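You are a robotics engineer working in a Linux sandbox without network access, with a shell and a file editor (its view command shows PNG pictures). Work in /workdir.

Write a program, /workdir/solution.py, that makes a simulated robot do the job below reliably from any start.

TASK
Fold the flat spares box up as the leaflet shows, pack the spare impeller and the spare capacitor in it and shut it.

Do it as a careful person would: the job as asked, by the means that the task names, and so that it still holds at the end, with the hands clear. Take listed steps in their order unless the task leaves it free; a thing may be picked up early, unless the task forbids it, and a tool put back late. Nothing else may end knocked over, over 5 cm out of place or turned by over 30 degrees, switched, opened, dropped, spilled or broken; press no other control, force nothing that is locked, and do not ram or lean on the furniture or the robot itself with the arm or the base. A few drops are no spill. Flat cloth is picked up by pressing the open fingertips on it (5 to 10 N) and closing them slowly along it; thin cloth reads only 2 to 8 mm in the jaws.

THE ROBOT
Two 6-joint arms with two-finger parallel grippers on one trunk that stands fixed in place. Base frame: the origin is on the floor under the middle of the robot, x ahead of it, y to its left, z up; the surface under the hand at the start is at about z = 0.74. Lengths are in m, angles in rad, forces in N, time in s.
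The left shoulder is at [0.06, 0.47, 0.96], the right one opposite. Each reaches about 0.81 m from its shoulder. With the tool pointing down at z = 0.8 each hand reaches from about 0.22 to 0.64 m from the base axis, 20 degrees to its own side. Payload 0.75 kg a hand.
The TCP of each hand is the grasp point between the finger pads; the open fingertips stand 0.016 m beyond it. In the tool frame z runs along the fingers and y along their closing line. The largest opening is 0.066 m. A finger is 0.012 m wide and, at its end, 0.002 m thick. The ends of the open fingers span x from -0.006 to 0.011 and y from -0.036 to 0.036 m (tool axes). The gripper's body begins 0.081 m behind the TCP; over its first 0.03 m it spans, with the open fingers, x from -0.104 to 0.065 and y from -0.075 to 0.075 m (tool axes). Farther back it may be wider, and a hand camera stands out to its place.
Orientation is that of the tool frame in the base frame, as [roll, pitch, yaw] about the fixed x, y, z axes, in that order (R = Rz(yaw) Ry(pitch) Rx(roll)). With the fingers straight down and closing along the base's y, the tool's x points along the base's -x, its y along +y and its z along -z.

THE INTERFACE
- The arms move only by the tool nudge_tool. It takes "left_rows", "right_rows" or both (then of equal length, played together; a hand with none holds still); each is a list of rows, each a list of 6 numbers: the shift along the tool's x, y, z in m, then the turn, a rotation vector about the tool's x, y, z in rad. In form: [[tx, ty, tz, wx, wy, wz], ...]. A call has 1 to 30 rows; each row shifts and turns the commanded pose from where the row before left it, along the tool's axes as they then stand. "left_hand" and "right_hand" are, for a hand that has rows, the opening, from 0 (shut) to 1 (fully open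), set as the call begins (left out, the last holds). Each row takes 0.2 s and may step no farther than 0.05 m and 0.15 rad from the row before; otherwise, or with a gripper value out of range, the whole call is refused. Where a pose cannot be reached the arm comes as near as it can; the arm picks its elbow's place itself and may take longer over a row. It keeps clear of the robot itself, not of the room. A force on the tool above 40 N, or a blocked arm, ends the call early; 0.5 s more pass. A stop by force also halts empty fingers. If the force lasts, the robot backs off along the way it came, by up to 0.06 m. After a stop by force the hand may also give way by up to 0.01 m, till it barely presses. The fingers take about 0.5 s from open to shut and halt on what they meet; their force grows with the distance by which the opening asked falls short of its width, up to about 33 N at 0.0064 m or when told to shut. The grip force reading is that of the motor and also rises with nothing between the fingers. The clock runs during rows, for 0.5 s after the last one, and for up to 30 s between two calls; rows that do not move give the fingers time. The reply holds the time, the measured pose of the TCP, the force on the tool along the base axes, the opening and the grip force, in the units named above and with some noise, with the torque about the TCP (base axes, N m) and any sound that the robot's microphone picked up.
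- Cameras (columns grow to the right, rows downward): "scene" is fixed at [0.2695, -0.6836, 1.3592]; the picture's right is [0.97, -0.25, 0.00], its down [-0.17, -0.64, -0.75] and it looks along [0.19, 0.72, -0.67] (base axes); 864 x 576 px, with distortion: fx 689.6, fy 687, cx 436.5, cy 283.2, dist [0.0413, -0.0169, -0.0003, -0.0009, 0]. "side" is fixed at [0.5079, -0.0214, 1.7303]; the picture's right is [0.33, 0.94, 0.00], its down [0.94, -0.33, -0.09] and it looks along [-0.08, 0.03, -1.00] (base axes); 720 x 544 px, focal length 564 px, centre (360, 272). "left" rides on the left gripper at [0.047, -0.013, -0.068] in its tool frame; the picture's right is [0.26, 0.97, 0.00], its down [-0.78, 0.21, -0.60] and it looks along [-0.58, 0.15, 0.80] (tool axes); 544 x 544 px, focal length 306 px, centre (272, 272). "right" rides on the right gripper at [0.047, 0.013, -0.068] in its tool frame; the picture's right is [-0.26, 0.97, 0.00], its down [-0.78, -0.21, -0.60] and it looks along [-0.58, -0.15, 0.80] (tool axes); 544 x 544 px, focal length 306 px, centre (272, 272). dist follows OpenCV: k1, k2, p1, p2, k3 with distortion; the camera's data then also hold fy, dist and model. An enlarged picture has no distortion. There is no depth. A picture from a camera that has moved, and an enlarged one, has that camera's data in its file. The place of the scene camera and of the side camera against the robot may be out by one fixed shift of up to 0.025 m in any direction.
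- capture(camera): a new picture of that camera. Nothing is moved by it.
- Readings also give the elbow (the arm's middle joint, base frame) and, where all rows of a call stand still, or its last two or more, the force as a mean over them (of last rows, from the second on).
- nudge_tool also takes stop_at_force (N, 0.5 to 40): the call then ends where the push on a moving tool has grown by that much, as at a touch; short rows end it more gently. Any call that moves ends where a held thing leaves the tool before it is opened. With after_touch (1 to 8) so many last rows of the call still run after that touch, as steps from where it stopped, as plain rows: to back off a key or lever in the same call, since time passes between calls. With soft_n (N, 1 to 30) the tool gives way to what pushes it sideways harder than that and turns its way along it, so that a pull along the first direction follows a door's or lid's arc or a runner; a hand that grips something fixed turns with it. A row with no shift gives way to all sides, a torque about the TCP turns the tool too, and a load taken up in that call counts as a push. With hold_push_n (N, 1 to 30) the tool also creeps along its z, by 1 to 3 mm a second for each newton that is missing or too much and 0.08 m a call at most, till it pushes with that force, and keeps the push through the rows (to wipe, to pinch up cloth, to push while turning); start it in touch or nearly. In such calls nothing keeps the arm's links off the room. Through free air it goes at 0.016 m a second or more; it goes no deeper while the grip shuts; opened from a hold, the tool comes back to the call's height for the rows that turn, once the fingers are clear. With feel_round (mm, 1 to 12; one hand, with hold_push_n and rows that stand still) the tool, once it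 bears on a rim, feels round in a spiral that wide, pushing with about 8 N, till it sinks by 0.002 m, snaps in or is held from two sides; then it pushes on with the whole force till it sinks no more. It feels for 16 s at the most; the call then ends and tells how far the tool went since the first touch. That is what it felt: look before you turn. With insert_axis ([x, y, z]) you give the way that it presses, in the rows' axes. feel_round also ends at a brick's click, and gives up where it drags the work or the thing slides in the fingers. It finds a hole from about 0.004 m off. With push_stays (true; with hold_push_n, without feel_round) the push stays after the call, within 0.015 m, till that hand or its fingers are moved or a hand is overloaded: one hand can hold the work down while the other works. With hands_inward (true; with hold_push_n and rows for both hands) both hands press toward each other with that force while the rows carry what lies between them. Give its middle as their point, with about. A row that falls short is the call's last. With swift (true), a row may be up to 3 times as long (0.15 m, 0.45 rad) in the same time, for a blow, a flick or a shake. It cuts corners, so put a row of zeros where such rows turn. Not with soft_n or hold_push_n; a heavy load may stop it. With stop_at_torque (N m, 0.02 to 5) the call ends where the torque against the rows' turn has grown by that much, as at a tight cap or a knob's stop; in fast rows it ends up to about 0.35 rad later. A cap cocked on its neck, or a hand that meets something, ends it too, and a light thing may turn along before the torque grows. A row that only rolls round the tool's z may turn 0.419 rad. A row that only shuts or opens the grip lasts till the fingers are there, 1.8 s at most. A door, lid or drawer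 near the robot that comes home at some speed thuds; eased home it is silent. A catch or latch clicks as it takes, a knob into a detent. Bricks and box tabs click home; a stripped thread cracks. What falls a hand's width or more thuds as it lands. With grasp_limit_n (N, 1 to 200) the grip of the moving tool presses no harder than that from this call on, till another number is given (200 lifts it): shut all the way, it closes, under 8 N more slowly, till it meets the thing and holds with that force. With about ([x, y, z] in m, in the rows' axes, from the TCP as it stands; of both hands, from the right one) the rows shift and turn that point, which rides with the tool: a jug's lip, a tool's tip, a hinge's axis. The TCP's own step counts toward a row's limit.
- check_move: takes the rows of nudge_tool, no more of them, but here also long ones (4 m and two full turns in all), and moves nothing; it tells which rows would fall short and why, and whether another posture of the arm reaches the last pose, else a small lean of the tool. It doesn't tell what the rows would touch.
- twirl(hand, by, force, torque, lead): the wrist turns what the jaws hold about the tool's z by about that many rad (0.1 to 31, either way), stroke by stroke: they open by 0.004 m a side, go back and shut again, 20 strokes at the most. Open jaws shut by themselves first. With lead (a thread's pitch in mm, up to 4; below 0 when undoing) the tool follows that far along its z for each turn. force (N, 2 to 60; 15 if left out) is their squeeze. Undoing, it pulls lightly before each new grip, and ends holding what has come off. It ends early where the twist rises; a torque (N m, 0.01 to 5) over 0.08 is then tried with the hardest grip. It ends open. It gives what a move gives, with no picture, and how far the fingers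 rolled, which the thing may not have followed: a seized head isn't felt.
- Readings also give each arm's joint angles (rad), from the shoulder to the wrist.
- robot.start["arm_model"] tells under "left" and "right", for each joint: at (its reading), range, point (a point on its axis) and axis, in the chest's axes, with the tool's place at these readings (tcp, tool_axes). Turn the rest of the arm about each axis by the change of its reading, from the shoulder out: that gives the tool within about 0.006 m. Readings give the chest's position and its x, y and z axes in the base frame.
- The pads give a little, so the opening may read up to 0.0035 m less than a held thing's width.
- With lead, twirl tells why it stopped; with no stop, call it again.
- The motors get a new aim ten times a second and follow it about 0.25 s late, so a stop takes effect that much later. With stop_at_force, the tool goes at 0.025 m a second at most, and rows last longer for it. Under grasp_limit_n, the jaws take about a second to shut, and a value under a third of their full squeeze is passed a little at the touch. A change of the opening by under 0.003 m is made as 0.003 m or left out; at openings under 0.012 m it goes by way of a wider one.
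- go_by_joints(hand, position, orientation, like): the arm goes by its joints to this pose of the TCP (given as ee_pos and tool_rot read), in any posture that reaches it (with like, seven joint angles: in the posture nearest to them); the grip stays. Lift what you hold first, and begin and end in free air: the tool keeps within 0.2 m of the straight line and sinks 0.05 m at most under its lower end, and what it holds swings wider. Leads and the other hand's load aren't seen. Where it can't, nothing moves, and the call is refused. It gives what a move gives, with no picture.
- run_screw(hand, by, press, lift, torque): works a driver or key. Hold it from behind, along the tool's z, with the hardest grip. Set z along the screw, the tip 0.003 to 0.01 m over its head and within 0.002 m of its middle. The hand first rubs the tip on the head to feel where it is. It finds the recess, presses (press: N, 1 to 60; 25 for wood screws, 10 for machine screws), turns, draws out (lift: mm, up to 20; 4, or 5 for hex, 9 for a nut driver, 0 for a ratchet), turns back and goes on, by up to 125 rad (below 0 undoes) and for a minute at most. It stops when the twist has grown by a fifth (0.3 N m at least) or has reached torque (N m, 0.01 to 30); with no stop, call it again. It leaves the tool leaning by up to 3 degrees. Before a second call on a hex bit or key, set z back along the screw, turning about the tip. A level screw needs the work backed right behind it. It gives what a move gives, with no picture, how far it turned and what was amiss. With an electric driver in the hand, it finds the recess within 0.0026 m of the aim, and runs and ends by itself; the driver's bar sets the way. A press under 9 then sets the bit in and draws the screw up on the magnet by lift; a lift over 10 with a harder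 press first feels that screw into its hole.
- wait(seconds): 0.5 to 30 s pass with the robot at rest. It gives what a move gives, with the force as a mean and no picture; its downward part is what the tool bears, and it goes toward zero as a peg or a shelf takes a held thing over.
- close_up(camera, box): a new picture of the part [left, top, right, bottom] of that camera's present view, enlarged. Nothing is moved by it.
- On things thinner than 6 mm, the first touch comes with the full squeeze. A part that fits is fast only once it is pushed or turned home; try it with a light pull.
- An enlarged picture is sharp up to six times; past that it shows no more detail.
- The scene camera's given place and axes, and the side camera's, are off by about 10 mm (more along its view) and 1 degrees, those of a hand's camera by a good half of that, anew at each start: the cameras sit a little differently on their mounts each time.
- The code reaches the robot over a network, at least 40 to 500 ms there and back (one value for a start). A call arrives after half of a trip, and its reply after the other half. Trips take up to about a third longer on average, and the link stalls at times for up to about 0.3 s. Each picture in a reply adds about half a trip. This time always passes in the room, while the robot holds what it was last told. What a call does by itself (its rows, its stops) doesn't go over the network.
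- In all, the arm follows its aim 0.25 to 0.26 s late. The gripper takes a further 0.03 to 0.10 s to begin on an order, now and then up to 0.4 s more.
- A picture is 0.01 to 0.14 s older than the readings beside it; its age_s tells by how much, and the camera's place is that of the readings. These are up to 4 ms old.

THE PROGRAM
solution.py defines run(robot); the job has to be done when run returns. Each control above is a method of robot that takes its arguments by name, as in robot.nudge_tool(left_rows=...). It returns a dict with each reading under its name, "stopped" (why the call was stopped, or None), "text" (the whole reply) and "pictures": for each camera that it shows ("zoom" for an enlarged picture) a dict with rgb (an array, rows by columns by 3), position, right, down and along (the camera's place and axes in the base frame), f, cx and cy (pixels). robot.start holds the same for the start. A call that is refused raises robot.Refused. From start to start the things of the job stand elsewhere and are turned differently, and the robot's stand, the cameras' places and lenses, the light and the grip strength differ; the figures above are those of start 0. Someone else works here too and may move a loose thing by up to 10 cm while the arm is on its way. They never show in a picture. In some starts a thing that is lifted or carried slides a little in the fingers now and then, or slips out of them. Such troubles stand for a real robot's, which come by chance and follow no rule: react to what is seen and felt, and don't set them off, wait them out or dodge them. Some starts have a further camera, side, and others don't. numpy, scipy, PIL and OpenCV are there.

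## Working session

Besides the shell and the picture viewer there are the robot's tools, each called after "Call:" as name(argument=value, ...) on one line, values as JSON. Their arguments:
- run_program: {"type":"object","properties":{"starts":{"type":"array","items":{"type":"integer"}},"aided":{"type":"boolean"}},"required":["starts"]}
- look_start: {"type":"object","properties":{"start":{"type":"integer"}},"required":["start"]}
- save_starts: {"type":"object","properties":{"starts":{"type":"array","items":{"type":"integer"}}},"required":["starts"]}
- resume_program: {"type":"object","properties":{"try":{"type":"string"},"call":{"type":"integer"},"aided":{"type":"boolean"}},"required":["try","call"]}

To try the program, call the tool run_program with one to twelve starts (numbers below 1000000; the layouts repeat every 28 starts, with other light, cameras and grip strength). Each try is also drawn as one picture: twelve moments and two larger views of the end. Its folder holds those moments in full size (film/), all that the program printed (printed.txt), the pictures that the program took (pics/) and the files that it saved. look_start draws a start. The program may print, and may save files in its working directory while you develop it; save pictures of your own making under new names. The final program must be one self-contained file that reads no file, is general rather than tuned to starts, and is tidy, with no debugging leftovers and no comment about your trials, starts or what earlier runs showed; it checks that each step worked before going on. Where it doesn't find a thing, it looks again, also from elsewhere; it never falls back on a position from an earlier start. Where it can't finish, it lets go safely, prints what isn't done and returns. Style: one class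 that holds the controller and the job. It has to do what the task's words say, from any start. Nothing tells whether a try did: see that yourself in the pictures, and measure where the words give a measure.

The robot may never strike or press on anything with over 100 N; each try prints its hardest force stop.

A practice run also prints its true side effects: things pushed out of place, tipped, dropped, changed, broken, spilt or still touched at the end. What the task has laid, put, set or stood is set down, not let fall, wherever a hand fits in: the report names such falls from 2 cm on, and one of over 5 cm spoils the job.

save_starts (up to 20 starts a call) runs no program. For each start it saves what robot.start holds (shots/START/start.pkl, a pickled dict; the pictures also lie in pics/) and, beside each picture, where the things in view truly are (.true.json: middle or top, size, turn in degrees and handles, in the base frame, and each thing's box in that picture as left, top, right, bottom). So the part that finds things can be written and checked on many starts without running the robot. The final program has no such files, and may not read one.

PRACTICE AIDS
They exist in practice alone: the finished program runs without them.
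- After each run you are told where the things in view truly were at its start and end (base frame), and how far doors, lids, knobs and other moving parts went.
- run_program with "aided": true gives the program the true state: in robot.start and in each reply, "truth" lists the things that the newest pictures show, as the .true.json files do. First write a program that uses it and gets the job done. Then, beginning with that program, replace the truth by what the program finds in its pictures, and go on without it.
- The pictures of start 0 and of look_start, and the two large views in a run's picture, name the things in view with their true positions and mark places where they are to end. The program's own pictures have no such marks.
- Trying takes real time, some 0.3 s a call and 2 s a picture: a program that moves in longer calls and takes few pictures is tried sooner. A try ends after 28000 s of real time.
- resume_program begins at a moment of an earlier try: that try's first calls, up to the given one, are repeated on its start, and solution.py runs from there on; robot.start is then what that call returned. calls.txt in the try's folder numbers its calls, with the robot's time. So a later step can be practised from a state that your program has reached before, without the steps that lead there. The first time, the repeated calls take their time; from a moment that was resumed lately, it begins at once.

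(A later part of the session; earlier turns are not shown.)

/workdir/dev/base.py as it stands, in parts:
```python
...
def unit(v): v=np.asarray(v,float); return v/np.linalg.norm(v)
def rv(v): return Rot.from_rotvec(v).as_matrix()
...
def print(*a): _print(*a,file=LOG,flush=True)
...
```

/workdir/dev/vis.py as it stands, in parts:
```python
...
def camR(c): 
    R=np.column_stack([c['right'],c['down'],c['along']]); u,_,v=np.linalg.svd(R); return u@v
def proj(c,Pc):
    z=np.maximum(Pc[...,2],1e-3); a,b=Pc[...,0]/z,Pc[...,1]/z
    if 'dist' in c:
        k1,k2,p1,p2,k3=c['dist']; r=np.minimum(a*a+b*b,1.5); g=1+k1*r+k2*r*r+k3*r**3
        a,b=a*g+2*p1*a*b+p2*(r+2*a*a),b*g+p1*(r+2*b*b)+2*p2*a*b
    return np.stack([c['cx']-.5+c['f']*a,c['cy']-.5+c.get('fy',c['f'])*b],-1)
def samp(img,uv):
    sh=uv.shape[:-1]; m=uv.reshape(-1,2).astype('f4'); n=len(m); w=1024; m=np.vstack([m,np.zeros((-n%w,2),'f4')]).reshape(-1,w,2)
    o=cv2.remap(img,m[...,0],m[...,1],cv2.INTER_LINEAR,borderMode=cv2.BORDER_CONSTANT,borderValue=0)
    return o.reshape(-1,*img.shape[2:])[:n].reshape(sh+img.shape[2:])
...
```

```bash
cd /workdir; cat dev/vis.py dev/off.py dev/mk.sh dev/last.sh dev/mont.py; cat dev/e5.py
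```

```text
import cv2
TH=0.0029
HALF=[(0,-175.6),(37,-175.6),(38,-178.5),(69.5,-178.5),(70.6,-175.6),(90.8,-175.6),(94,-130.4),(94,-123.7),(98,-123.7),None,
      (100.4,-123.7),(100.4,-132.8),(132.5,-132.8),(142.3,-113.6),(142.3,-73.3),(144,-73.3),(144,73.3),(142.3,73.3),(142.3,109),(132.3,127.8),(100.4,127.8),(100.4,75),None,
      (96.7,75),(96.7,123.4),None,(92.8,130.5),(98,132),(109,141.5),(121,155.5),(131.4,172),(131.4,244),(92.8,259.5),(92.8,266.5),(87.2,266.5),(76.2,305),(0,305)]
def outline():
    segs=[]
    for a,b in zip(HALF,HALF[1:]):
        if a and b: segs+=[(a,b),((-b[0],b[1]),(-a[0],a[1]))]
    for s in (1,-1):
        x0,x1=sorted((35.3*s,72.5*s)); c=[(x0,-72.6),(x0,-67.7),(x1,-67.7),(x1,-72.6)]
        segs+=[(c[i],c[(i+1)%4]) for i in range(4)]
    P=[];T=[]
    for a,b in segs:
        a,b=np.array(a)/1000,np.array(b)/1000; L=np.linalg.norm(b-a)
        if L<0.004: continue
        n=max(1,int(L/0.005))
        for i in range(n): P.append([*(a+(b-a)*(i+.5)/n),TH]); T.append([*((b-a)/L),0])
    return np.array(P),np.array(T)
OP,OT=outline(); ON=np.c_[OT[:,1],-OT[:,0],0*OT[:,0]]
def camR(c): 
    R=np.column_stack([c['right'],c['down'],c['along']]); u,_,v=np.linalg.svd(R); return u@v
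def proj(c,Pc):
    z=np.maximum(Pc[...,2],1e-3); a,b=Pc[...,0]/z,Pc[...,1]/z
    if 'dist' in c:
        k1,k2,p1,p2,k3=c['dist']; r=np.minimum(a*a+b*b,1.5); g=1+k1*r+k2*r*r+k3*r**3
        a,b=a*g+2*p1*a*b+p2*(r+2*a*a),b*g+p1*(r+2*b*b)+2*p2*a*b
    return np.stack([c['cx']-.5+c['f']*a,c['cy']-.5+c.get('fy',c['f'])*b],-1)
def samp(img,uv):
    sh=uv.shape[:-1]; m=uv.reshape(-1,2).astype('f4'); n=len(m); w=1024; m=np.vstack([m,np.zeros((-n%w,2),'f4')]).reshape(-1,w,2)
    o=cv2.remap(img,m[...,0],m[...,1],cv2.INTER_LINEAR,borderMode=cv2.BORDER_CONSTANT,borderValue=0)
    return o.reshape(-1,*img.shape[2:])[:n].reshape(sh+img.shape[2:])
def brown(rgb):
    f=cv2.GaussianBlur(rgb.astype('f4'),(0,0),0.7); s=f.sum(2)+30
    return (f[...,0]-f[...,2])/s,s/3
def fit_flat(c,R,t,sig=(0.08,0.015)):
    """R,t: box frame to camera frame. returns refined R,t and quality"""
    ch,lum=brown(c['rgb']); R0,t0=R.copy(),t.copy()
    hi=np.percentile(ch,95); known=(lum>0.45*np.median(lum[ch>0.8*hi])).astype('f4')
    red=ch*lum; red/=np.median(red[ch>0.8*hi])
    valid=cv2.morphologyEx(known,cv2.MORPH_CLOSE,np.ones((13,13),'u1')); valid=cv2.erode(valid,np.ones((5,5),'u1'),borderValue=0)
    # coarse: shift and turn in the table plane
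    best=(-1e9,)
    soft=np.clip(red,0,1)
    for a in np.radians(np.arange(-9,9.1,1.5)):
        g=np.arange(-0.045,0.046,0.003); d=np.stack(np.meshgrid(g,g,[0.]),-1).reshape(-1,1,3)
        P=OP[::3]@Rz(a).T+d; N=ON[::3]@Rz(a).T*0.005
        ui,uo=proj(c,(P-N)@R.T+t),proj(c,(P+N)@R.T+t)
        sc=((samp(soft,ui)-samp(soft,uo))*samp(valid,ui)*samp(valid,uo)).sum(1); k=np.argmax(sc)
        if sc[k]>best[0]: best=(sc[k],a,d[k,0])
    R,t=R@Rz(best[1]),t+R@best[2]
    for rng in (16,12,8,5,3,3,2):
        Pc=OP@R.T+t; uv=proj(c,Pc); n=proj(c,Pc+OT@R.T*1e-4)-uv; n=np.c_[-n[:,1],n[:,0]]; n/=np.linalg.norm(n,axis=1,keepdims=True)+1e-12
        n*=np.sign(((proj(c,Pc+ON@R.T*1e-4)-uv)*n).sum(1))[:,None]
        k=np.arange(-rng-1,rng+1.1,0.5); S=uv[:,None]+k[None,:,None]*n[:,None]
        v=samp(red,S); g=v[:,:-4]-v[:,4:]; kk=k[2:-2]; ok=(samp(valid,S).min(1)>0.5)&(Pc[:,2]>0.03)
        i=np.argmax(g*np.exp(-0.5*(kk/rng)**2*0.6),1); gm=g[np.arange(len(i)),i]
        w=np.clip(g-0.6*gm[:,None],0,None)*(np.abs(kk-kk[i][:,None])<2); off=(w*kk).sum(1)/(w.sum(1)+1e-9)
        seen=ok.sum(); ok&=gm>0.15
        if ok.sum()<20: return R,t,dict(n=0,share=0,rms=9)
        tgt=uv+off[:,None]*n
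        for it in range(4):
            def res(R,t): return ((proj(c,OP[ok]@R.T+t)-tgt[ok])*n[ok]).sum(1)
            r=res(R,t); J=np.stack([(res(rv(e[:3])@R,rv(e[:3])@t+e[3:])-r)/1e-5 for e in np.eye(6)*1e-5],1)
            w=1/(1+(r/(0.25*rng))**2); dR=R@R0.T; pr=np.r_[logR(dR),t-dR@t0]; Wp=np.diag(np.repeat(sig,3)**-2.)*(0.25*rng)**2*4
            d=-np.linalg.solve(J.T@(J*w[:,None])+Wp,J.T@(w*r)+Wp@pr); R,t=rv(d[:3])@R,rv(d[:3])@t+d[3:]
    good=np.abs(r)<1.2
    return R,t,dict(n=int(good.sum()),share=round(good.sum()/seen,2),rms=round(float(np.sqrt(np.mean(r[good]**2))),2))
def overlay(c,R,t,P=OP):
    im=np.ascontiguousarray(c['rgb']).copy(); Pc=P@R.T+t
    for u in proj(c,Pc[Pc[:,2]>0.02]):
        if np.abs(u).max()<3000: cv2.circle(im,(int(round(u[0])),int(round(u[1]))),1,(255,0,0),-1)
    return im
import builtins,sys
s=open('/workdir/dev/base.py').read().replace("LOG=open('log.txt','w')","LOG=sys.stdout")
exec(s); exec(open('/workdir/dev/kin.py').read())
def jac(h,q):
    p,R=fk(h,q); J=np.zeros((6,6))
    for i in range(6):
        d=np.zeros(6); d[i]=1e-5; p2,R2=fk(h,q+d); J[:3,i]=(p2-p)/1e-5; J[3:,i]=logR(R2@R.T)/1e-5
    return J
exec(open('/workdir/dev/vis.py').read())
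#!/bin/sh
cd /workdir/dev; cat "$@" > ../solution.py
#!/bin/sh
ls -d /workdir/runs/* | tail -${1:-1} | head -1
import sys
from PIL import Image
# usage: mont.py cols width files...
cols=int(sys.argv[1]); W=int(sys.argv[2]); ims=[Image.open(f).convert('RGB') for f in sys.argv[3:]]
ims=[i.resize((W,int(i.height*W/i.width)),Image.LANCZOS) for i in ims]
rows=[ims[i:i+cols] for i in range(0,len(ims),cols)]
o=Image.new('RGB',(W*cols,sum(max(i.height for i in r) for r in rows)));y=0
for r in rows:
    for k,i in enumerate(r): o.paste(i,(k*W,y))
    y+=max(i.height for i in r)
o.save('/workdir/tmp/m.png')
def run(robot):
    x=X(robot)
    rng=np.random.default_rng(1)
    poses={'left':[(np.array([0.36,0.14,0.87]),tilted(-50,15,0)),(np.array([0.36,0.25,0.85]),tilted(-90,20,90))],
           'right':[(np.array([0.40,-0.12,0.87]),tilted(50,20,0)),(np.array([0.33,-0.25,0.85]),tilted(90,20,-90))]}
    for k in range(2):
        x.go(left=poses['left'][k],right=poses['right'][k],tag='pose')
        q0={h:ik(h,*poses[h][k]) for h in H}
        for j in range(6):
            for s in (0.05,0.03,0.01,-0.01,-0.05,0):
                d=np.zeros(6); d[j]=s*(1 if j<3 else 2)
                x.go(**{h:fk(h,q0[h]+d) for h in H},tag=f'k{k}j{j} {s}',step=0.01,turn=0.04)
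                if s in (0.05,-0.05) and k==0:
                    for h in H: p=x.snap(h); pickle.dump((p,x.last[h+'_ee_pos'],x.last[h+'_tool_rot']),open(f'c_{h}_{k}_{j}_{s}.pkl','wb'))
```

View /workdir/start0/pics/000_scene.png

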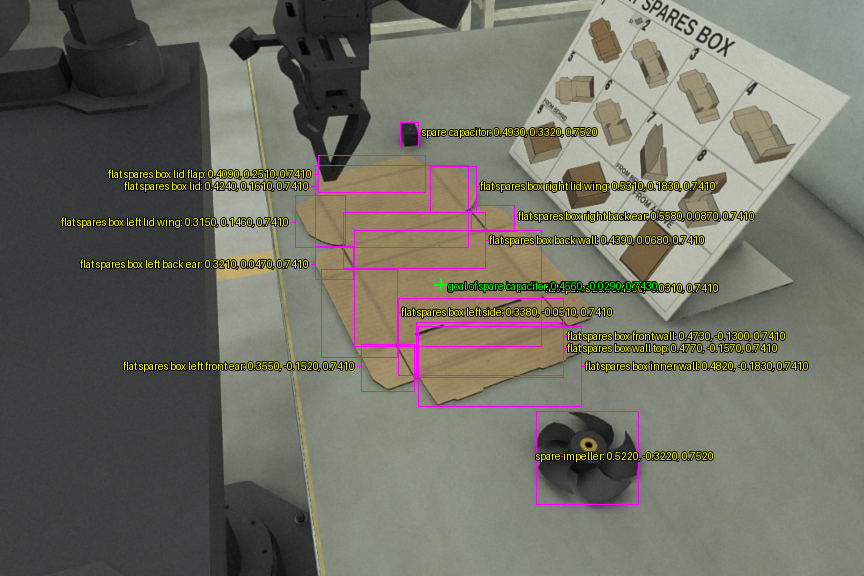

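```bash
cd /workdir; ls shots/0 shots/0/* | head -30; python3 dev/mont.py 4 400 shots/0/pics/*left.png shots/1/pics/*left.png shots/2/pics/*left.png shots/3/pics/*left.png shots/0/pics/*right.png shots/1/pics/*right.png shots/2/pics/*right.png shots/3/pics/*right.png; cat start0/pics/000_left.json
```

```text
shots/0/start.pkl

shots/0:
pics
start.pkl

shots/0/pics:
000_left.json
000_left.png
000_left.true.json
000_right.json
000_right.png
000_right.true.json
000_scene.json
000_scene.png
000_scene.true.json
000_side.json
000_side.png
000_side.true.json
{"position": [0.2927, 0.0867, 1.0789], "right": [-0.2541, 0.9671, 0.0104], "down": [0.7804, 0.1987, 0.593], "along": [0.5714, 0.1588, -0.8052], "f": 306.3, "cx": 272.0, "cy": 272.0, "age_s": 0.043}
```

View /workdir/tmp/m.png

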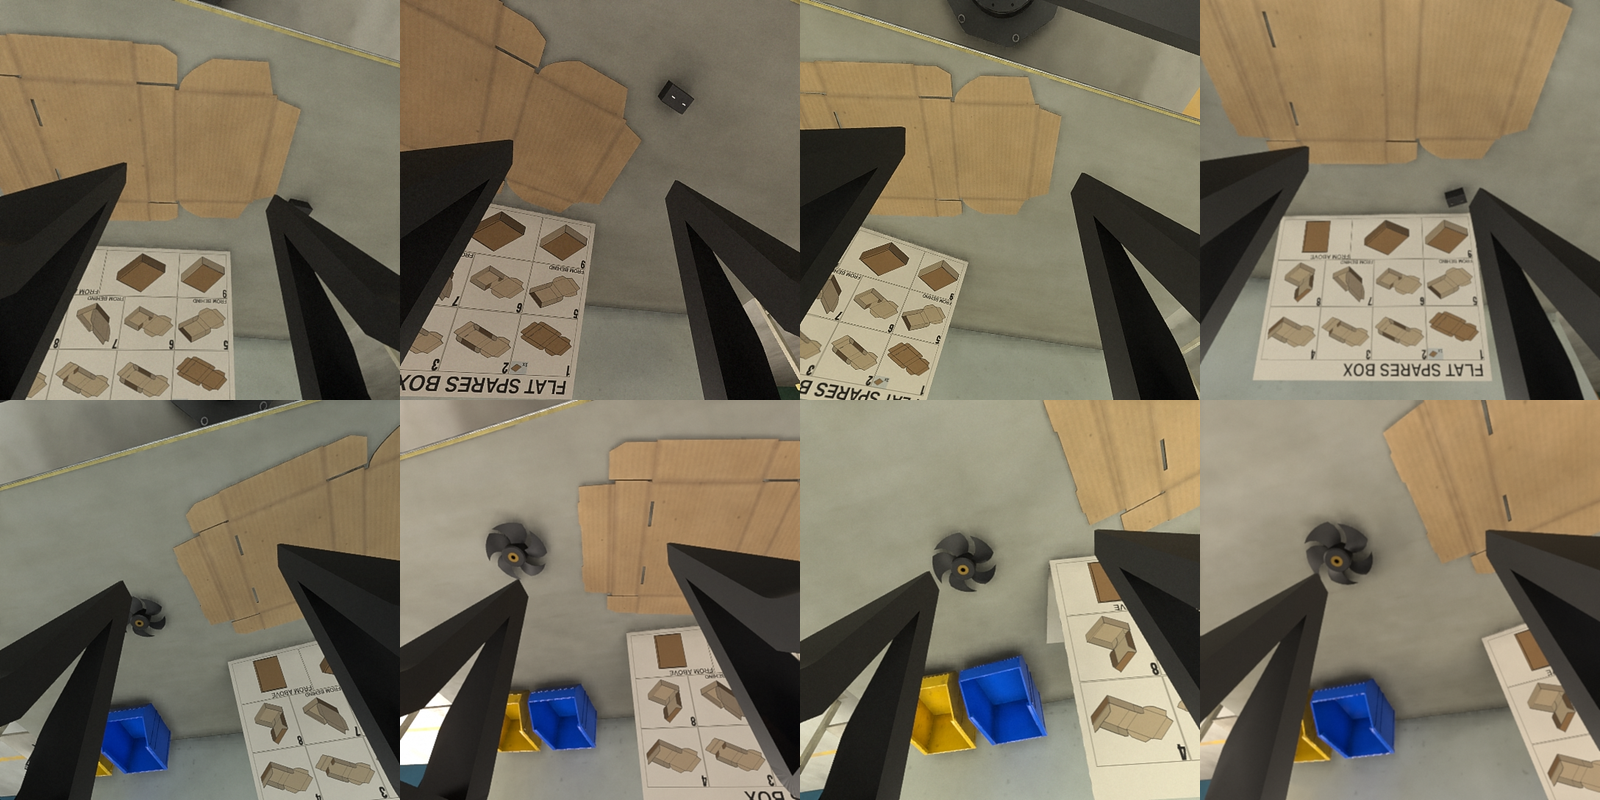

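```bash
cd /workdir; ls runs; ls runs/*002* runs/*003* runs/*001* 2>/dev/null | head -60; ls tmp pics
```

```text
002_start0
003_start0
004_start0
005_start5
006_start5
007_start0
008_start4
009_start0
010_start4
011_start11
runs/002_start0:
calls.txt
film
film.png
pics
printed.txt
solution.py
z0.png
z1.png
z2.png
z3.png
z4.png
z5.png
z6.png
z7.png
z8.png

runs/003_start0:
a.pkl
a.png
a2.pkl
a2.png
b.pkl
b.png
b2.pkl
b2.png
c.pkl
c.png
c2.pkl
c2.png
calls.txt
film
film.png
h_open.png
h_shut.png
pics
printed.txt
solution.py
pics:

tmp:
m.png
m2.png
```

```bash
cd /workdir; python3 dev/mont.py 3 560 runs/002_start0/z[0-8].png
```

```text
(no output)
```

View /workdir/tmp/m.png

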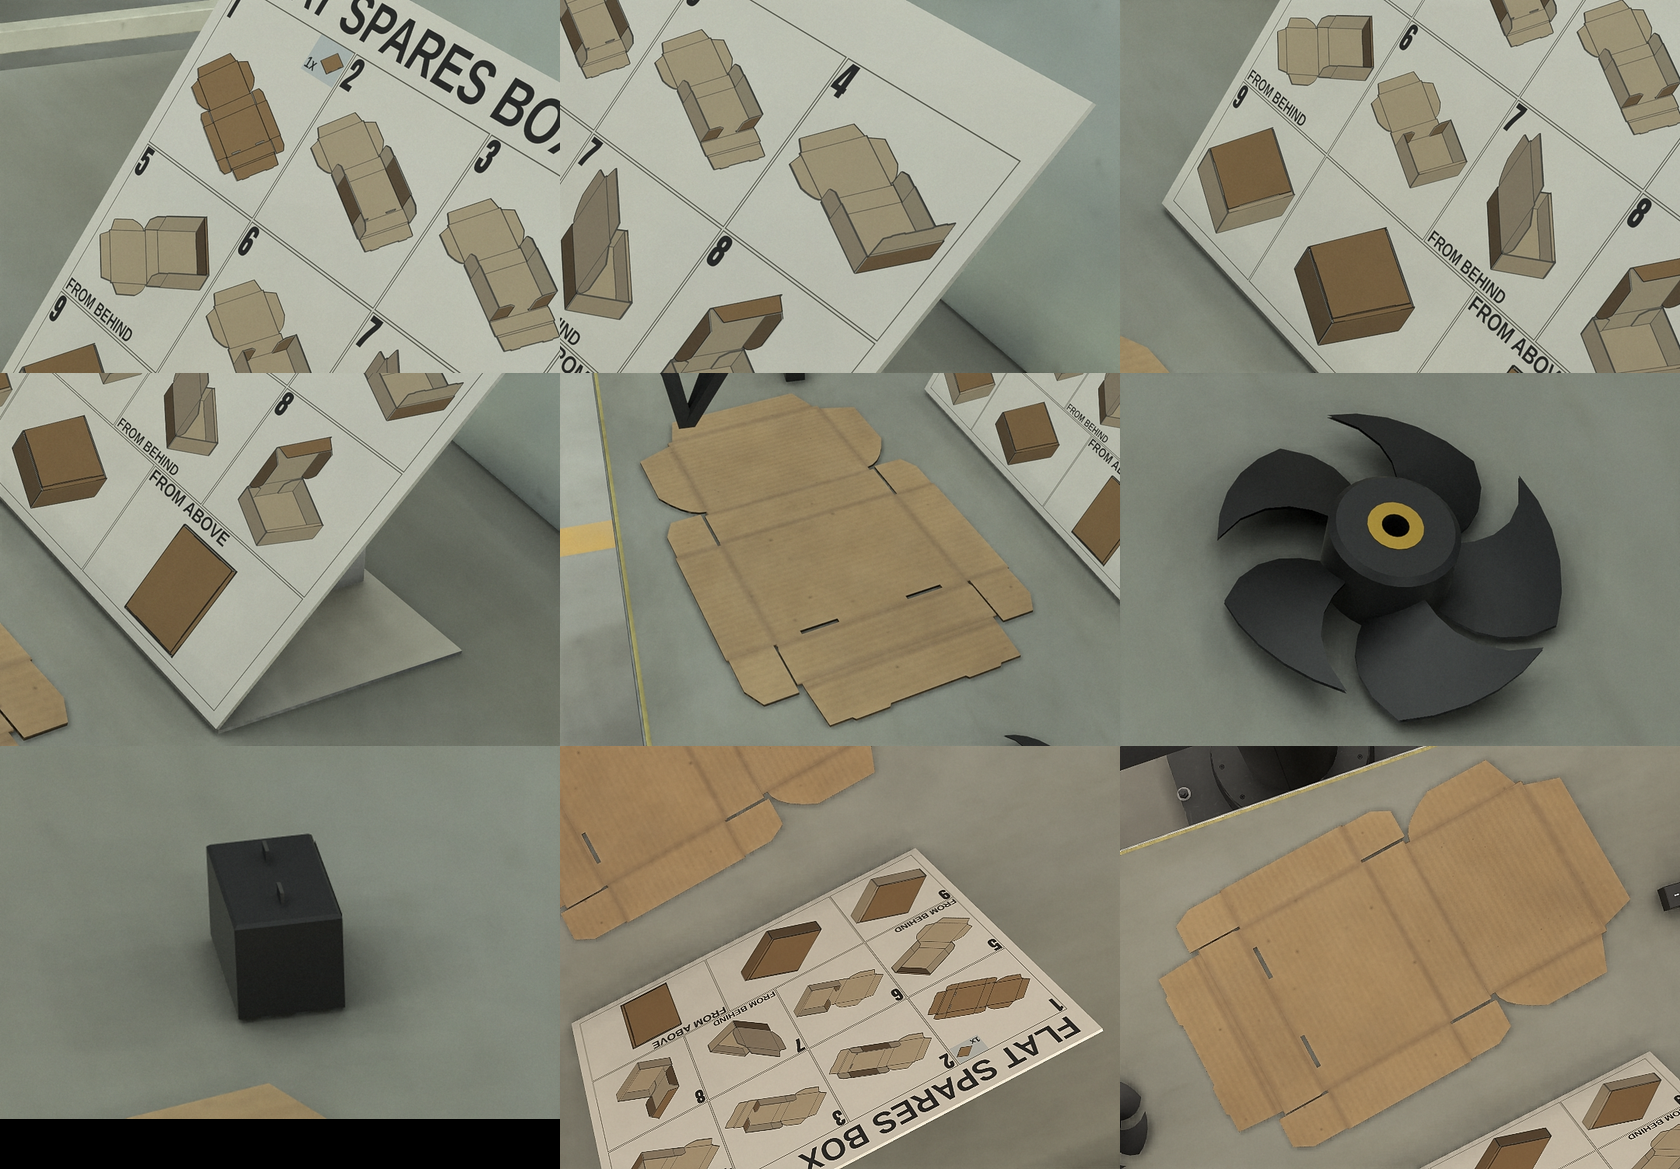

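```bash
cd /workdir; cat > tmp/a.py <<'E'
exec(open('/workdir/dev/off.py').read())
ims=[]
for n in range(12):
    s=pickle.load(open(f'shots/{n}/start.pkl','rb'))
    for h in H:
        c=s['pictures'][h]; p=np.array(s[h+'_ee_pos']); R=Rot.from_euler('xyz',s[h+'_tool_rot']).as_matrix()
        Rc=camR(c); t=R.T@(np.array(c['position'])-p)
        print(n,h,np.round(t*1000,1),np.round(R.T@Rc[:,2],3),np.round(R.T@Rc[:,0],3),c['f'],c['cx'],c['cy'],c.get('dist'),s[h+'_finger_gap'])
        if n<6:
            im=np.clip((c['rgb']/255.)**0.5*255,0,255).astype('u1'); im=cv2.resize(im,None,fx=4,fy=4,interpolation=cv2.INTER_CUBIC)
            for sy in (-1,1):
                pts=np.array([[x,sy*y,0.016] for x,y in((-.006,.033),(.006,.033),(.006,.035),(-.006,.035))])
                uv=proj(c,((pts@R.T+p)-c['position'])@Rc); cv2.polylines(im,[((uv+.5)*4).astype('i4')],True,(255,0,0),1)
                u=((uv.mean(0)+.5)*4).astype(int); ims.append(im[u[1]-130:u[1]+130,u[0]-130:u[0]+130])
Image.fromarray(np.vstack([np.hstack(ims[i:i+6]) for i in range(0,24,6)])).save('tmp/m.png')
E
python3 tmp/a.py
```

```text
0 left [ 47.6 -12.3 -67.5] [-0.579  0.152  0.801] [0.255 0.967 0.   ] 306.3 272.0 272.0 None 0.0661
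0 right [ 47.7  12.6 -68.2] [-0.578 -0.155  0.802] [-0.258  0.966  0.001] 306.3 272.0 272.0 None 0.0661
1 left [ 47.3 -13.1 -67.8] [-0.575  0.155  0.803] [ 0.256  0.967 -0.003] 306.3 272.0 272.0 None 0.0661
1 right [ 47.3  12.8 -68.5] [-0.576 -0.152  0.803] [-0.255  0.967 -0.   ] 306.3 272.0 272.0 None 0.0661
2 left [ 46.8 -12.2 -67.5] [-0.576  0.153  0.803] [ 0.256  0.967 -0.001] 306.3 272.0 272.0 None 0.066
2 right [ 47.6  13.2 -68.4] [-0.576 -0.153  0.803] [-0.256  0.967  0.   ] 306.3 272.0 272.0 None 0.066
3 left [ 47.5 -11.8 -67.4] [-0.579  0.152  0.801] [ 0.254  0.967 -0.   ] 306.3 272.0 272.0 None 0.066
3 right [ 47.9  12.9 -68.7] [-0.577 -0.153  0.802] [-0.257  0.966 -0.001] 306.3 272.0 272.0 None 0.066
4 left [ 48.  -12.6 -67.6] [-0.579  0.152  0.801] [0.255 0.967 0.001] 306.3 272.0 272.0 None 0.066
4 right [ 47.4  12.1 -68.2] [-0.578 -0.154  0.802] [-0.258  0.966  0.   ] 306.3 272.0 272.0 None 0.066
5 left [ 47.7 -12.  -67.6] [-0.576  0.154  0.803] [ 0.256  0.967 -0.002] 306.3 272.0 272.0 None 0.066
5 right [ 47.8  12.5 -68.4] [-0.577 -0.15   0.803] [-0.254  0.967 -0.002] 306.3 272.0 272.0 None 0.066
6 left [ 46.9 -12.7 -67.6] [-0.575  0.153  0.803] [ 0.257  0.966 -0.   ] 306.3 272.0 272.0 None 0.066
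6 right [ 47.6  12.7 -68.1] [-0.576 -0.152  0.803] [-0.255  0.967  0.   ] 306.3 272.0 272.0 None 0.066
7 left [ 46.7 -12.9 -67.4] [-0.576  0.154  0.803] [ 0.257  0.966 -0.001] 306.3 272.0 272.0 None 0.066
7 right [ 47.4  12.9 -68.4] [-0.577 -0.152  0.803] [-0.255  0.967 -0.   ] 306.3 272.0 272.0 None 0.066
8 left [ 47.3 -12.7 -67.5] [-0.575  0.151  0.804] [0.255 0.967 0.   ] 306.3 272.0 272.0 None 0.066
8 right [ 47.4  12.6 -67.9] [-0.576 -0.153  0.803] [-0.258  0.966 -0.   ] 306.3 272.0 272.0 None 0.066
9 left [ 47.7 -11.7 -67.3] [-0.577  0.152  0.803] [0.256 0.967 0.001] 306.3 272.0 272.0 None 0.0661
9 right [ 47.9  12.8 -68.4] [-0.577 -0.154  0.802] [-0.255  0.967  0.001] 306.3 272.0 272.0 None 0.0661
10 left [ 47.7 -12.8 -67.6] [-0.577  0.154  0.802] [ 0.258  0.966 -0.   ] 306.3 272.0 272.0 None 0.0659
10 right [ 47.2  12.6 -68.3] [-0.577 -0.151  0.803] [-0.254  0.967 -0.001] 306.3 272.0 272.0 None 0.0659
11 left [ 47.1 -12.7 -67.5] [-0.578  0.152  0.802] [0.255 0.967 0.001] 306.3 272.0 272.0 None 0.066
11 right [ 47.2  12.6 -68.4] [-0.577 -0.154  0.802] [-0.257  0.966  0.001] 306.3 272.0 272.0 None 0.066
```

View /workdir/tmp/m.png

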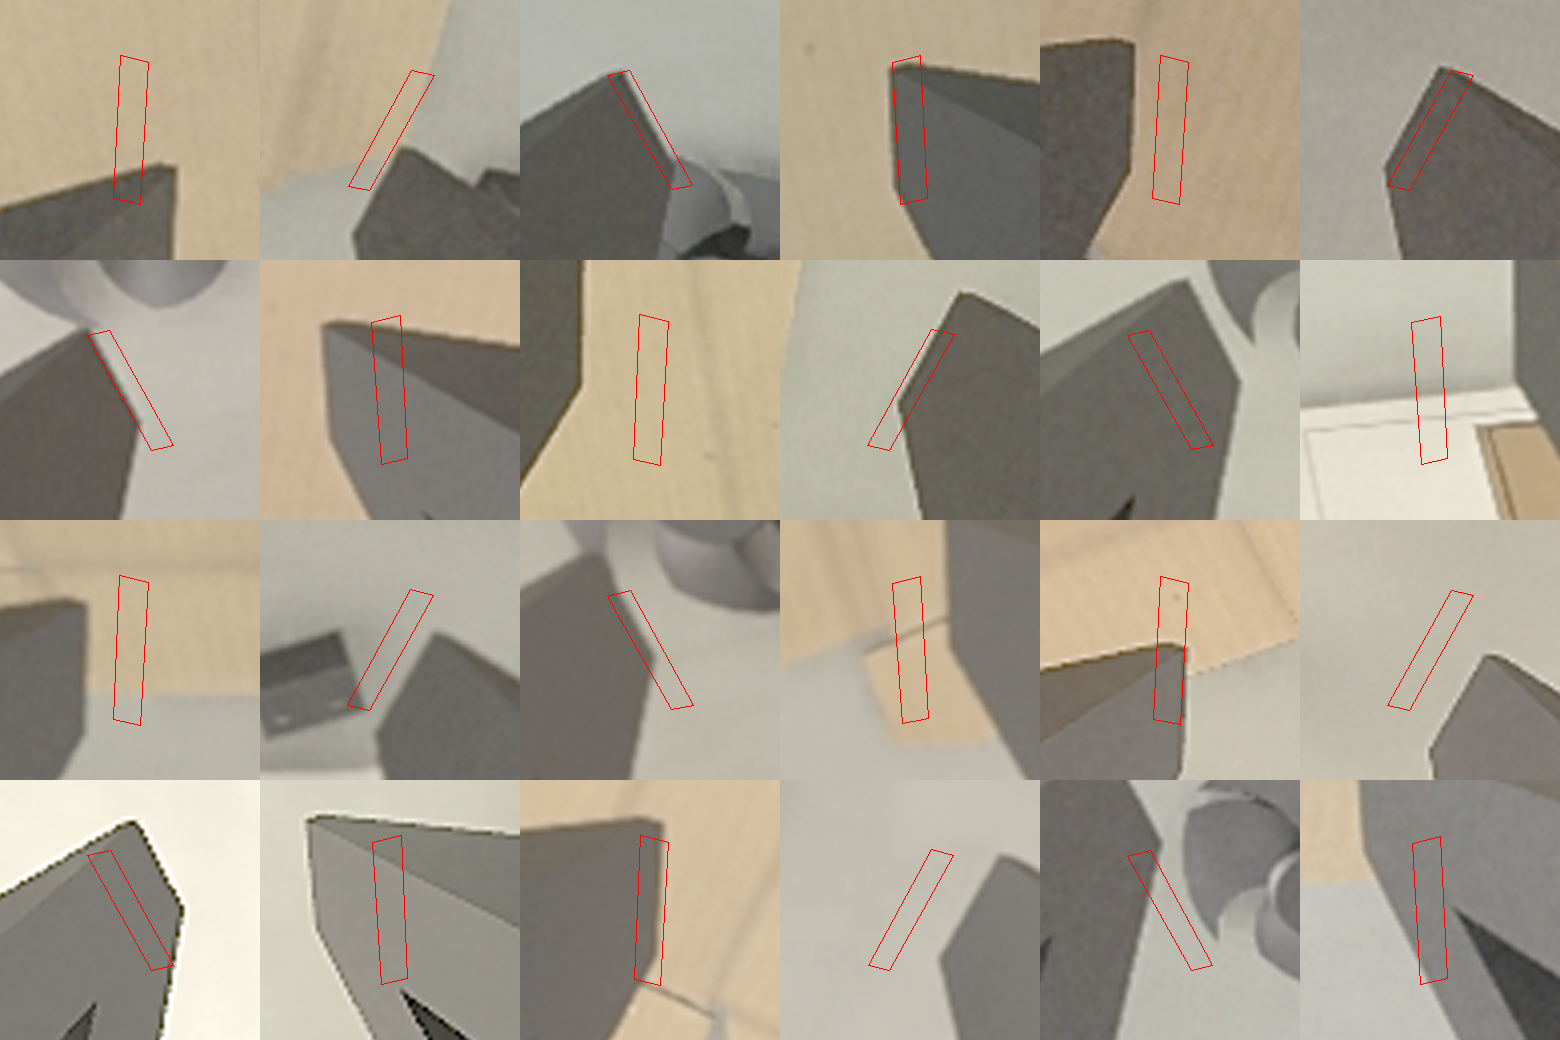

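```bash
cd /workdir; cat > dev/fing.py <<'E'
FP=np.array([0.0052,-0.0052,0.0,0.0017,0.016,0.25,0.09,0.25,0.445])
def finger_lines(g,P=None):
    xa,xb,ya,yc,z,ax,ay,cx,cy=FP if P is None else P
    pts=[];tan=[];mid=[]
    for s in (1,-1):
        A=np.array([xa,s*(g/2+ya),z]);B=np.array([xb,s*(g/2+ya),z]);Cc=np.array([xb,s*(g/2+yc),z])
        for p,d,ks in ((A,np.array([ax,s*ay,-1]),np.linspace(.002,.035,12)),(Cc,np.array([-cx,s*cy,-1]),np.linspace(.002,.035,12)),(A,B-A,np.linspace(.12,.88,10))):
            for k in ks:
                q=p+d*k; pts.append(q); tan.append(unit(d)); mid.append([0,s*(g/2+0.001+0.25*(z-q[2]+.003)),q[2]-.003])
    return np.array(pts),np.array(tan),np.array(mid)
def nominal(c,p,R): return R.T@camR(c),R.T@(np.array(c['position'])-p)
def finger_edges(c,Rc,t,g,rng,P=None):
    lum=np.log(cv2.GaussianBlur(c['rgb'].astype('f4'),(0,0),0.6).mean(2)+25)
    X,T,M=finger_lines(g,P); uv=proj(c,(X-t)@Rc); n=proj(c,(X+T*1e-4-t)@Rc)-uv; n=np.c_[-n[:,1],n[:,0]]; n/=np.linalg.norm(n,axis=1,keepdims=True)
    n*=np.sign(((uv-proj(c,(M-t)@Rc))*n).sum(1))[:,None]
    k=np.arange(-rng-1,rng+1.1,0.5); v=np.exp(samp(lum,uv[:,None]+k[None,:,None]*n[:,None])); gr=(v[:,4:]-v[:,:-4])/v.max(1,keepdims=True); kk=k[2:-2]
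    i=np.argmax(gr,1); gm=gr[np.arange(len(i)),i]
    w=np.clip(gr-0.5*gm[:,None],0,None)*(np.abs(kk-kk[i][:,None])<2.5); off=(w*kk).sum(1)/(w.sum(1)+1e-9)
    return uv+off[:,None]*n,n,(gm>0.12)&(uv.min(1)>rng+2)&(uv.max(1)<541-rng)
def fit_mount(c,Rc,t,g,P=None):
    lum=np.log(cv2.GaussianBlur(c['rgb'].astype('f4'),(0,0),1.5).mean(2)+25)
    X,T,M=finger_lines(g,P); a=np.arange(-0.018,0.0181,0.001); D=np.stack(np.meshgrid(a,a,a[::2]),-1).reshape(-1,1,3)@Rc.T
    uv=proj(c,(X-t)@Rc); n=proj(c,(X+T*1e-4-t)@Rc)-uv; n=np.c_[-n[:,1],n[:,0]]; n/=np.linalg.norm(n,axis=1,keepdims=True)
    n*=np.sign(((uv-proj(c,(M-t)@Rc))*n).sum(1))[:,None]
    U=proj(c,(X-t-D)@Rc); ins=(U.min(-1)>6)&(U.max(-1)<537)
    sc=(np.clip(samp(lum,U+3*n)-samp(lum,U-3*n),-.2,.5)*ins).sum(1); d=np.r_[0,0,0,D[np.argmax(sc),0]]
    for rng in (10,6,4,3):
        tgt,n,ok=finger_edges(c,rv(d[:3])@Rc,t+d[3:],g,rng,P)
        def res(d): return ((proj(c,(X-t-d[3:])@rv(d[:3])@Rc)-tgt)*n).sum(1)[ok]
        for it in range(3):
            r=res(d); J=np.stack([(res(d+e)-r)/1e-6 for e in np.eye(6)*1e-6],1); w=1/(1+(r/(0.25*rng))**2); Wp=np.diag(np.repeat([0.008,0.005],3)**-2.)*1.0
            d=d-np.linalg.solve(J.T@(J*w[:,None])+Wp,J.T@(w*r)+Wp@d)
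    return d,(tgt,n,ok&(np.abs(np.where(ok,1,0))>0)),float(np.sqrt(np.median(r**2)))
E
cat > tmp/a.py <<'E'
exec(open('/workdir/dev/off.py').read()); exec(open('/workdir/dev/fing.py').read())
from scipy.optimize import least_squares
S=[]
NOM={}
for n in range(20):
    s=pickle.load(open(f'shots/{n}/start.pkl','rb'))
    for h in H:
        c=s['pictures'][h]; p=np.array(s[h+'_ee_pos']); R=Rot.from_euler('xyz',s[h+'_tool_rot']).as_matrix()
        S.append((c,*nominal(c,p,R),h))
for h in H:
    NOM[h]=(Rot.from_matrix([x[1] for x in S if x[3]==h]).mean().as_matrix(),np.mean([x[2] for x in S if x[3]==h],0)); print(h,NOM[h])
P=FP.copy()
for it in range(3):
    F=[fit_mount(c,*NOM[h],0.066,P) for c,_,_,h in S]
    print(np.round([f[2] for f in F],2))
    use=[i for i,f in enumerate(F) if f[2]<3*np.median([g[2] for g in F])]
    def res(v):
        X=finger_lines(0.066,v[:9])[0]; o=[(v[[2,4]]-FP[[2,4]])/0.0001,(v[:1]+v[1:2])/0.0003]
        for k,i in enumerate(use):
            d=v[9+6*k:15+6*k]; c,_,_,h=S[i]; Rc,t=NOM[h]; tgt,n,ok=F[i][1]
            r=((proj(c,(X-t-d[3:])@rv(d[:3])@Rc)-tgt)*n).sum(1)[ok]; o+=[np.sign(r)*np.sqrt(np.log1p((r/.5)**2)),d/np.repeat([0.008,0.005],3)]
        return np.concatenate(o)
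    v0=np.r_[P,np.concatenate([F[i][0] for i in use])]
    sol=least_squares(res,v0,x_scale=np.r_[[1e-3]*5,[.01]*4,np.tile([.01]*3+[.001]*3,len(use))],max_nfev=12); P=sol.x[:9]; D=sol.x[9:].reshape(-1,6)
    print(np.round(P,5),D.mean(0),D.std(0))
E
time python3 tmp/a.py
```

```text
left (array([[ 0.2558, -0.7759, -0.5767],
       [ 0.9667,  0.2053,  0.1526],
       [ 0.    , -0.5966,  0.8026]]), array([ 0.0474, -0.0127, -0.0675]))
right (array([[-0.2559, -0.7757, -0.5768],
       [ 0.9667, -0.2052, -0.1529],
       [ 0.0002, -0.5968,  0.8024]]), array([ 0.0475,  0.0126, -0.0683]))
[0.27 0.37 0.3  0.43 0.29 0.45 0.34 0.38 0.44 0.3  0.45 0.12 0.44 0.3  0.41 0.93 0.3  0.34 0.14 0.33 0.5  0.26 0.23 0.71 0.38 0.8  0.36 0.51 0.31 0.48 0.48 1.2  0.44 0.65 0.44 0.57 0.27 1.03 0.44
 0.3 ]
[ 0.0091 -0.0092 -0.      0.0167  0.016   0.2503  0.2419 -0.8631 -1.276 ] [-0.0004  0.0004  0.0006  0.0012  0.0002  0.001 ] [0.0054 0.0046 0.0064 0.0056 0.0029 0.0047]
[0.5  0.18 0.16 0.16 0.1  0.07 0.08 0.16 0.3  0.17 0.12 0.19 0.13 0.23 0.24 0.18 0.2  0.15 0.18 0.15 0.18 0.17 0.45 0.55 0.18 0.23 0.14 0.12 0.15 0.1  0.14 0.18 0.14 0.39 0.2  0.16 0.14 0.45 0.12
 0.09]
[ 0.008  -0.0079  0.      0.0104  0.016   0.2162  0.386  -0.7764 -1.0487] [-0.0003  0.0004  0.0007 -0.0007  0.0002  0.0011] [0.0043 0.005  0.0067 0.0047 0.0029 0.0055]
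[0.09 0.1  0.11 0.11 0.1  0.12 0.05 0.06 0.09 0.14 0.08 0.17 0.1  0.17 0.09 0.14 0.09 0.13 0.11 0.09 0.16 0.11 0.11 0.16 0.07 0.18 0.12 0.09 0.12 0.08 0.08 0.12 0.12 0.12 0.12 0.09 0.21 0.16 0.08
 0.08]
[ 0.0078 -0.0078  0.      0.008   0.016   0.2115  0.4037 -0.7427 -0.9308] [-0.0011  0.0006  0.001  -0.0005  0.0001  0.0009] [0.0044 0.0055 0.0069 0.0048 0.0028 0.0052]
real	1m12.662s
user	1m3.401s
sys	0m3.012s
```

```bash
cd /workdir; python3 - <<'E'
s=open('dev/fing.py').read()
s=s.replace("Cc=np.array([xb,s*(g/2+yc),z])","Cc=np.array([xa,s*(g/2+yc),z])").replace("((A,np.array([ax,s*ay,-1]),np.linspace(.002,.035,12)),(Cc,np.array([-cx,s*cy,-1])","((B,np.array([-ax,s*ay,-1]),np.linspace(.002,.035,12)),(Cc,np.array([cx,s*cy,-1])")
open('dev/fing.py','w').write(s)
E
time python3 tmp/a.py | tail -8
```

```text
 0.82]
[ 0.005  -0.0049  0.0001  0.0022  0.016   0.3383  0.0907  0.2073  0.4173] [-0.0008 -0.0006  0.0011 -0.0024  0.0001  0.0009] [0.0047 0.0052 0.0061 0.0051 0.0028 0.0053]
[0.09 0.08 0.11 0.08 0.13 0.09 0.05 0.06 0.11 0.11 0.07 0.08 0.09 0.18 0.07 0.1  0.08 0.09 0.11 0.09 0.1  0.11 0.1  0.16 0.09 0.12 0.12 0.07 0.08 0.11 0.06 0.1  0.1  0.1  0.13 0.06 0.36 0.12 0.1
 0.17]
[ 0.005  -0.0048  0.      0.0023  0.016   0.3467  0.0923  0.2083  0.4157] [-0.0009 -0.0006  0.0008 -0.002   0.0002  0.0006] [0.0049 0.0053 0.006  0.0046 0.0028 0.0048]
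[0.1  0.08 0.09 0.07 0.09 0.07 0.04 0.07 0.09 0.09 0.06 0.06 0.09 0.16 0.07 0.12 0.06 0.06 0.06 0.09 0.07 0.08 0.08 0.15 0.08 0.1  0.09 0.09 0.08 0.07 0.1  0.1  0.12 0.07 0.1  0.06 0.39 0.12 0.07
 0.11]
[ 0.005  -0.0048  0.      0.0023  0.016   0.3468  0.0925  0.2081  0.4163] [-0.0009 -0.0006  0.0008 -0.002   0.0002  0.0006] [0.0049 0.0053 0.006  0.0046 0.0028 0.0048]
real	1m7.820s
user	0m56.855s
sys	0m3.505s
```

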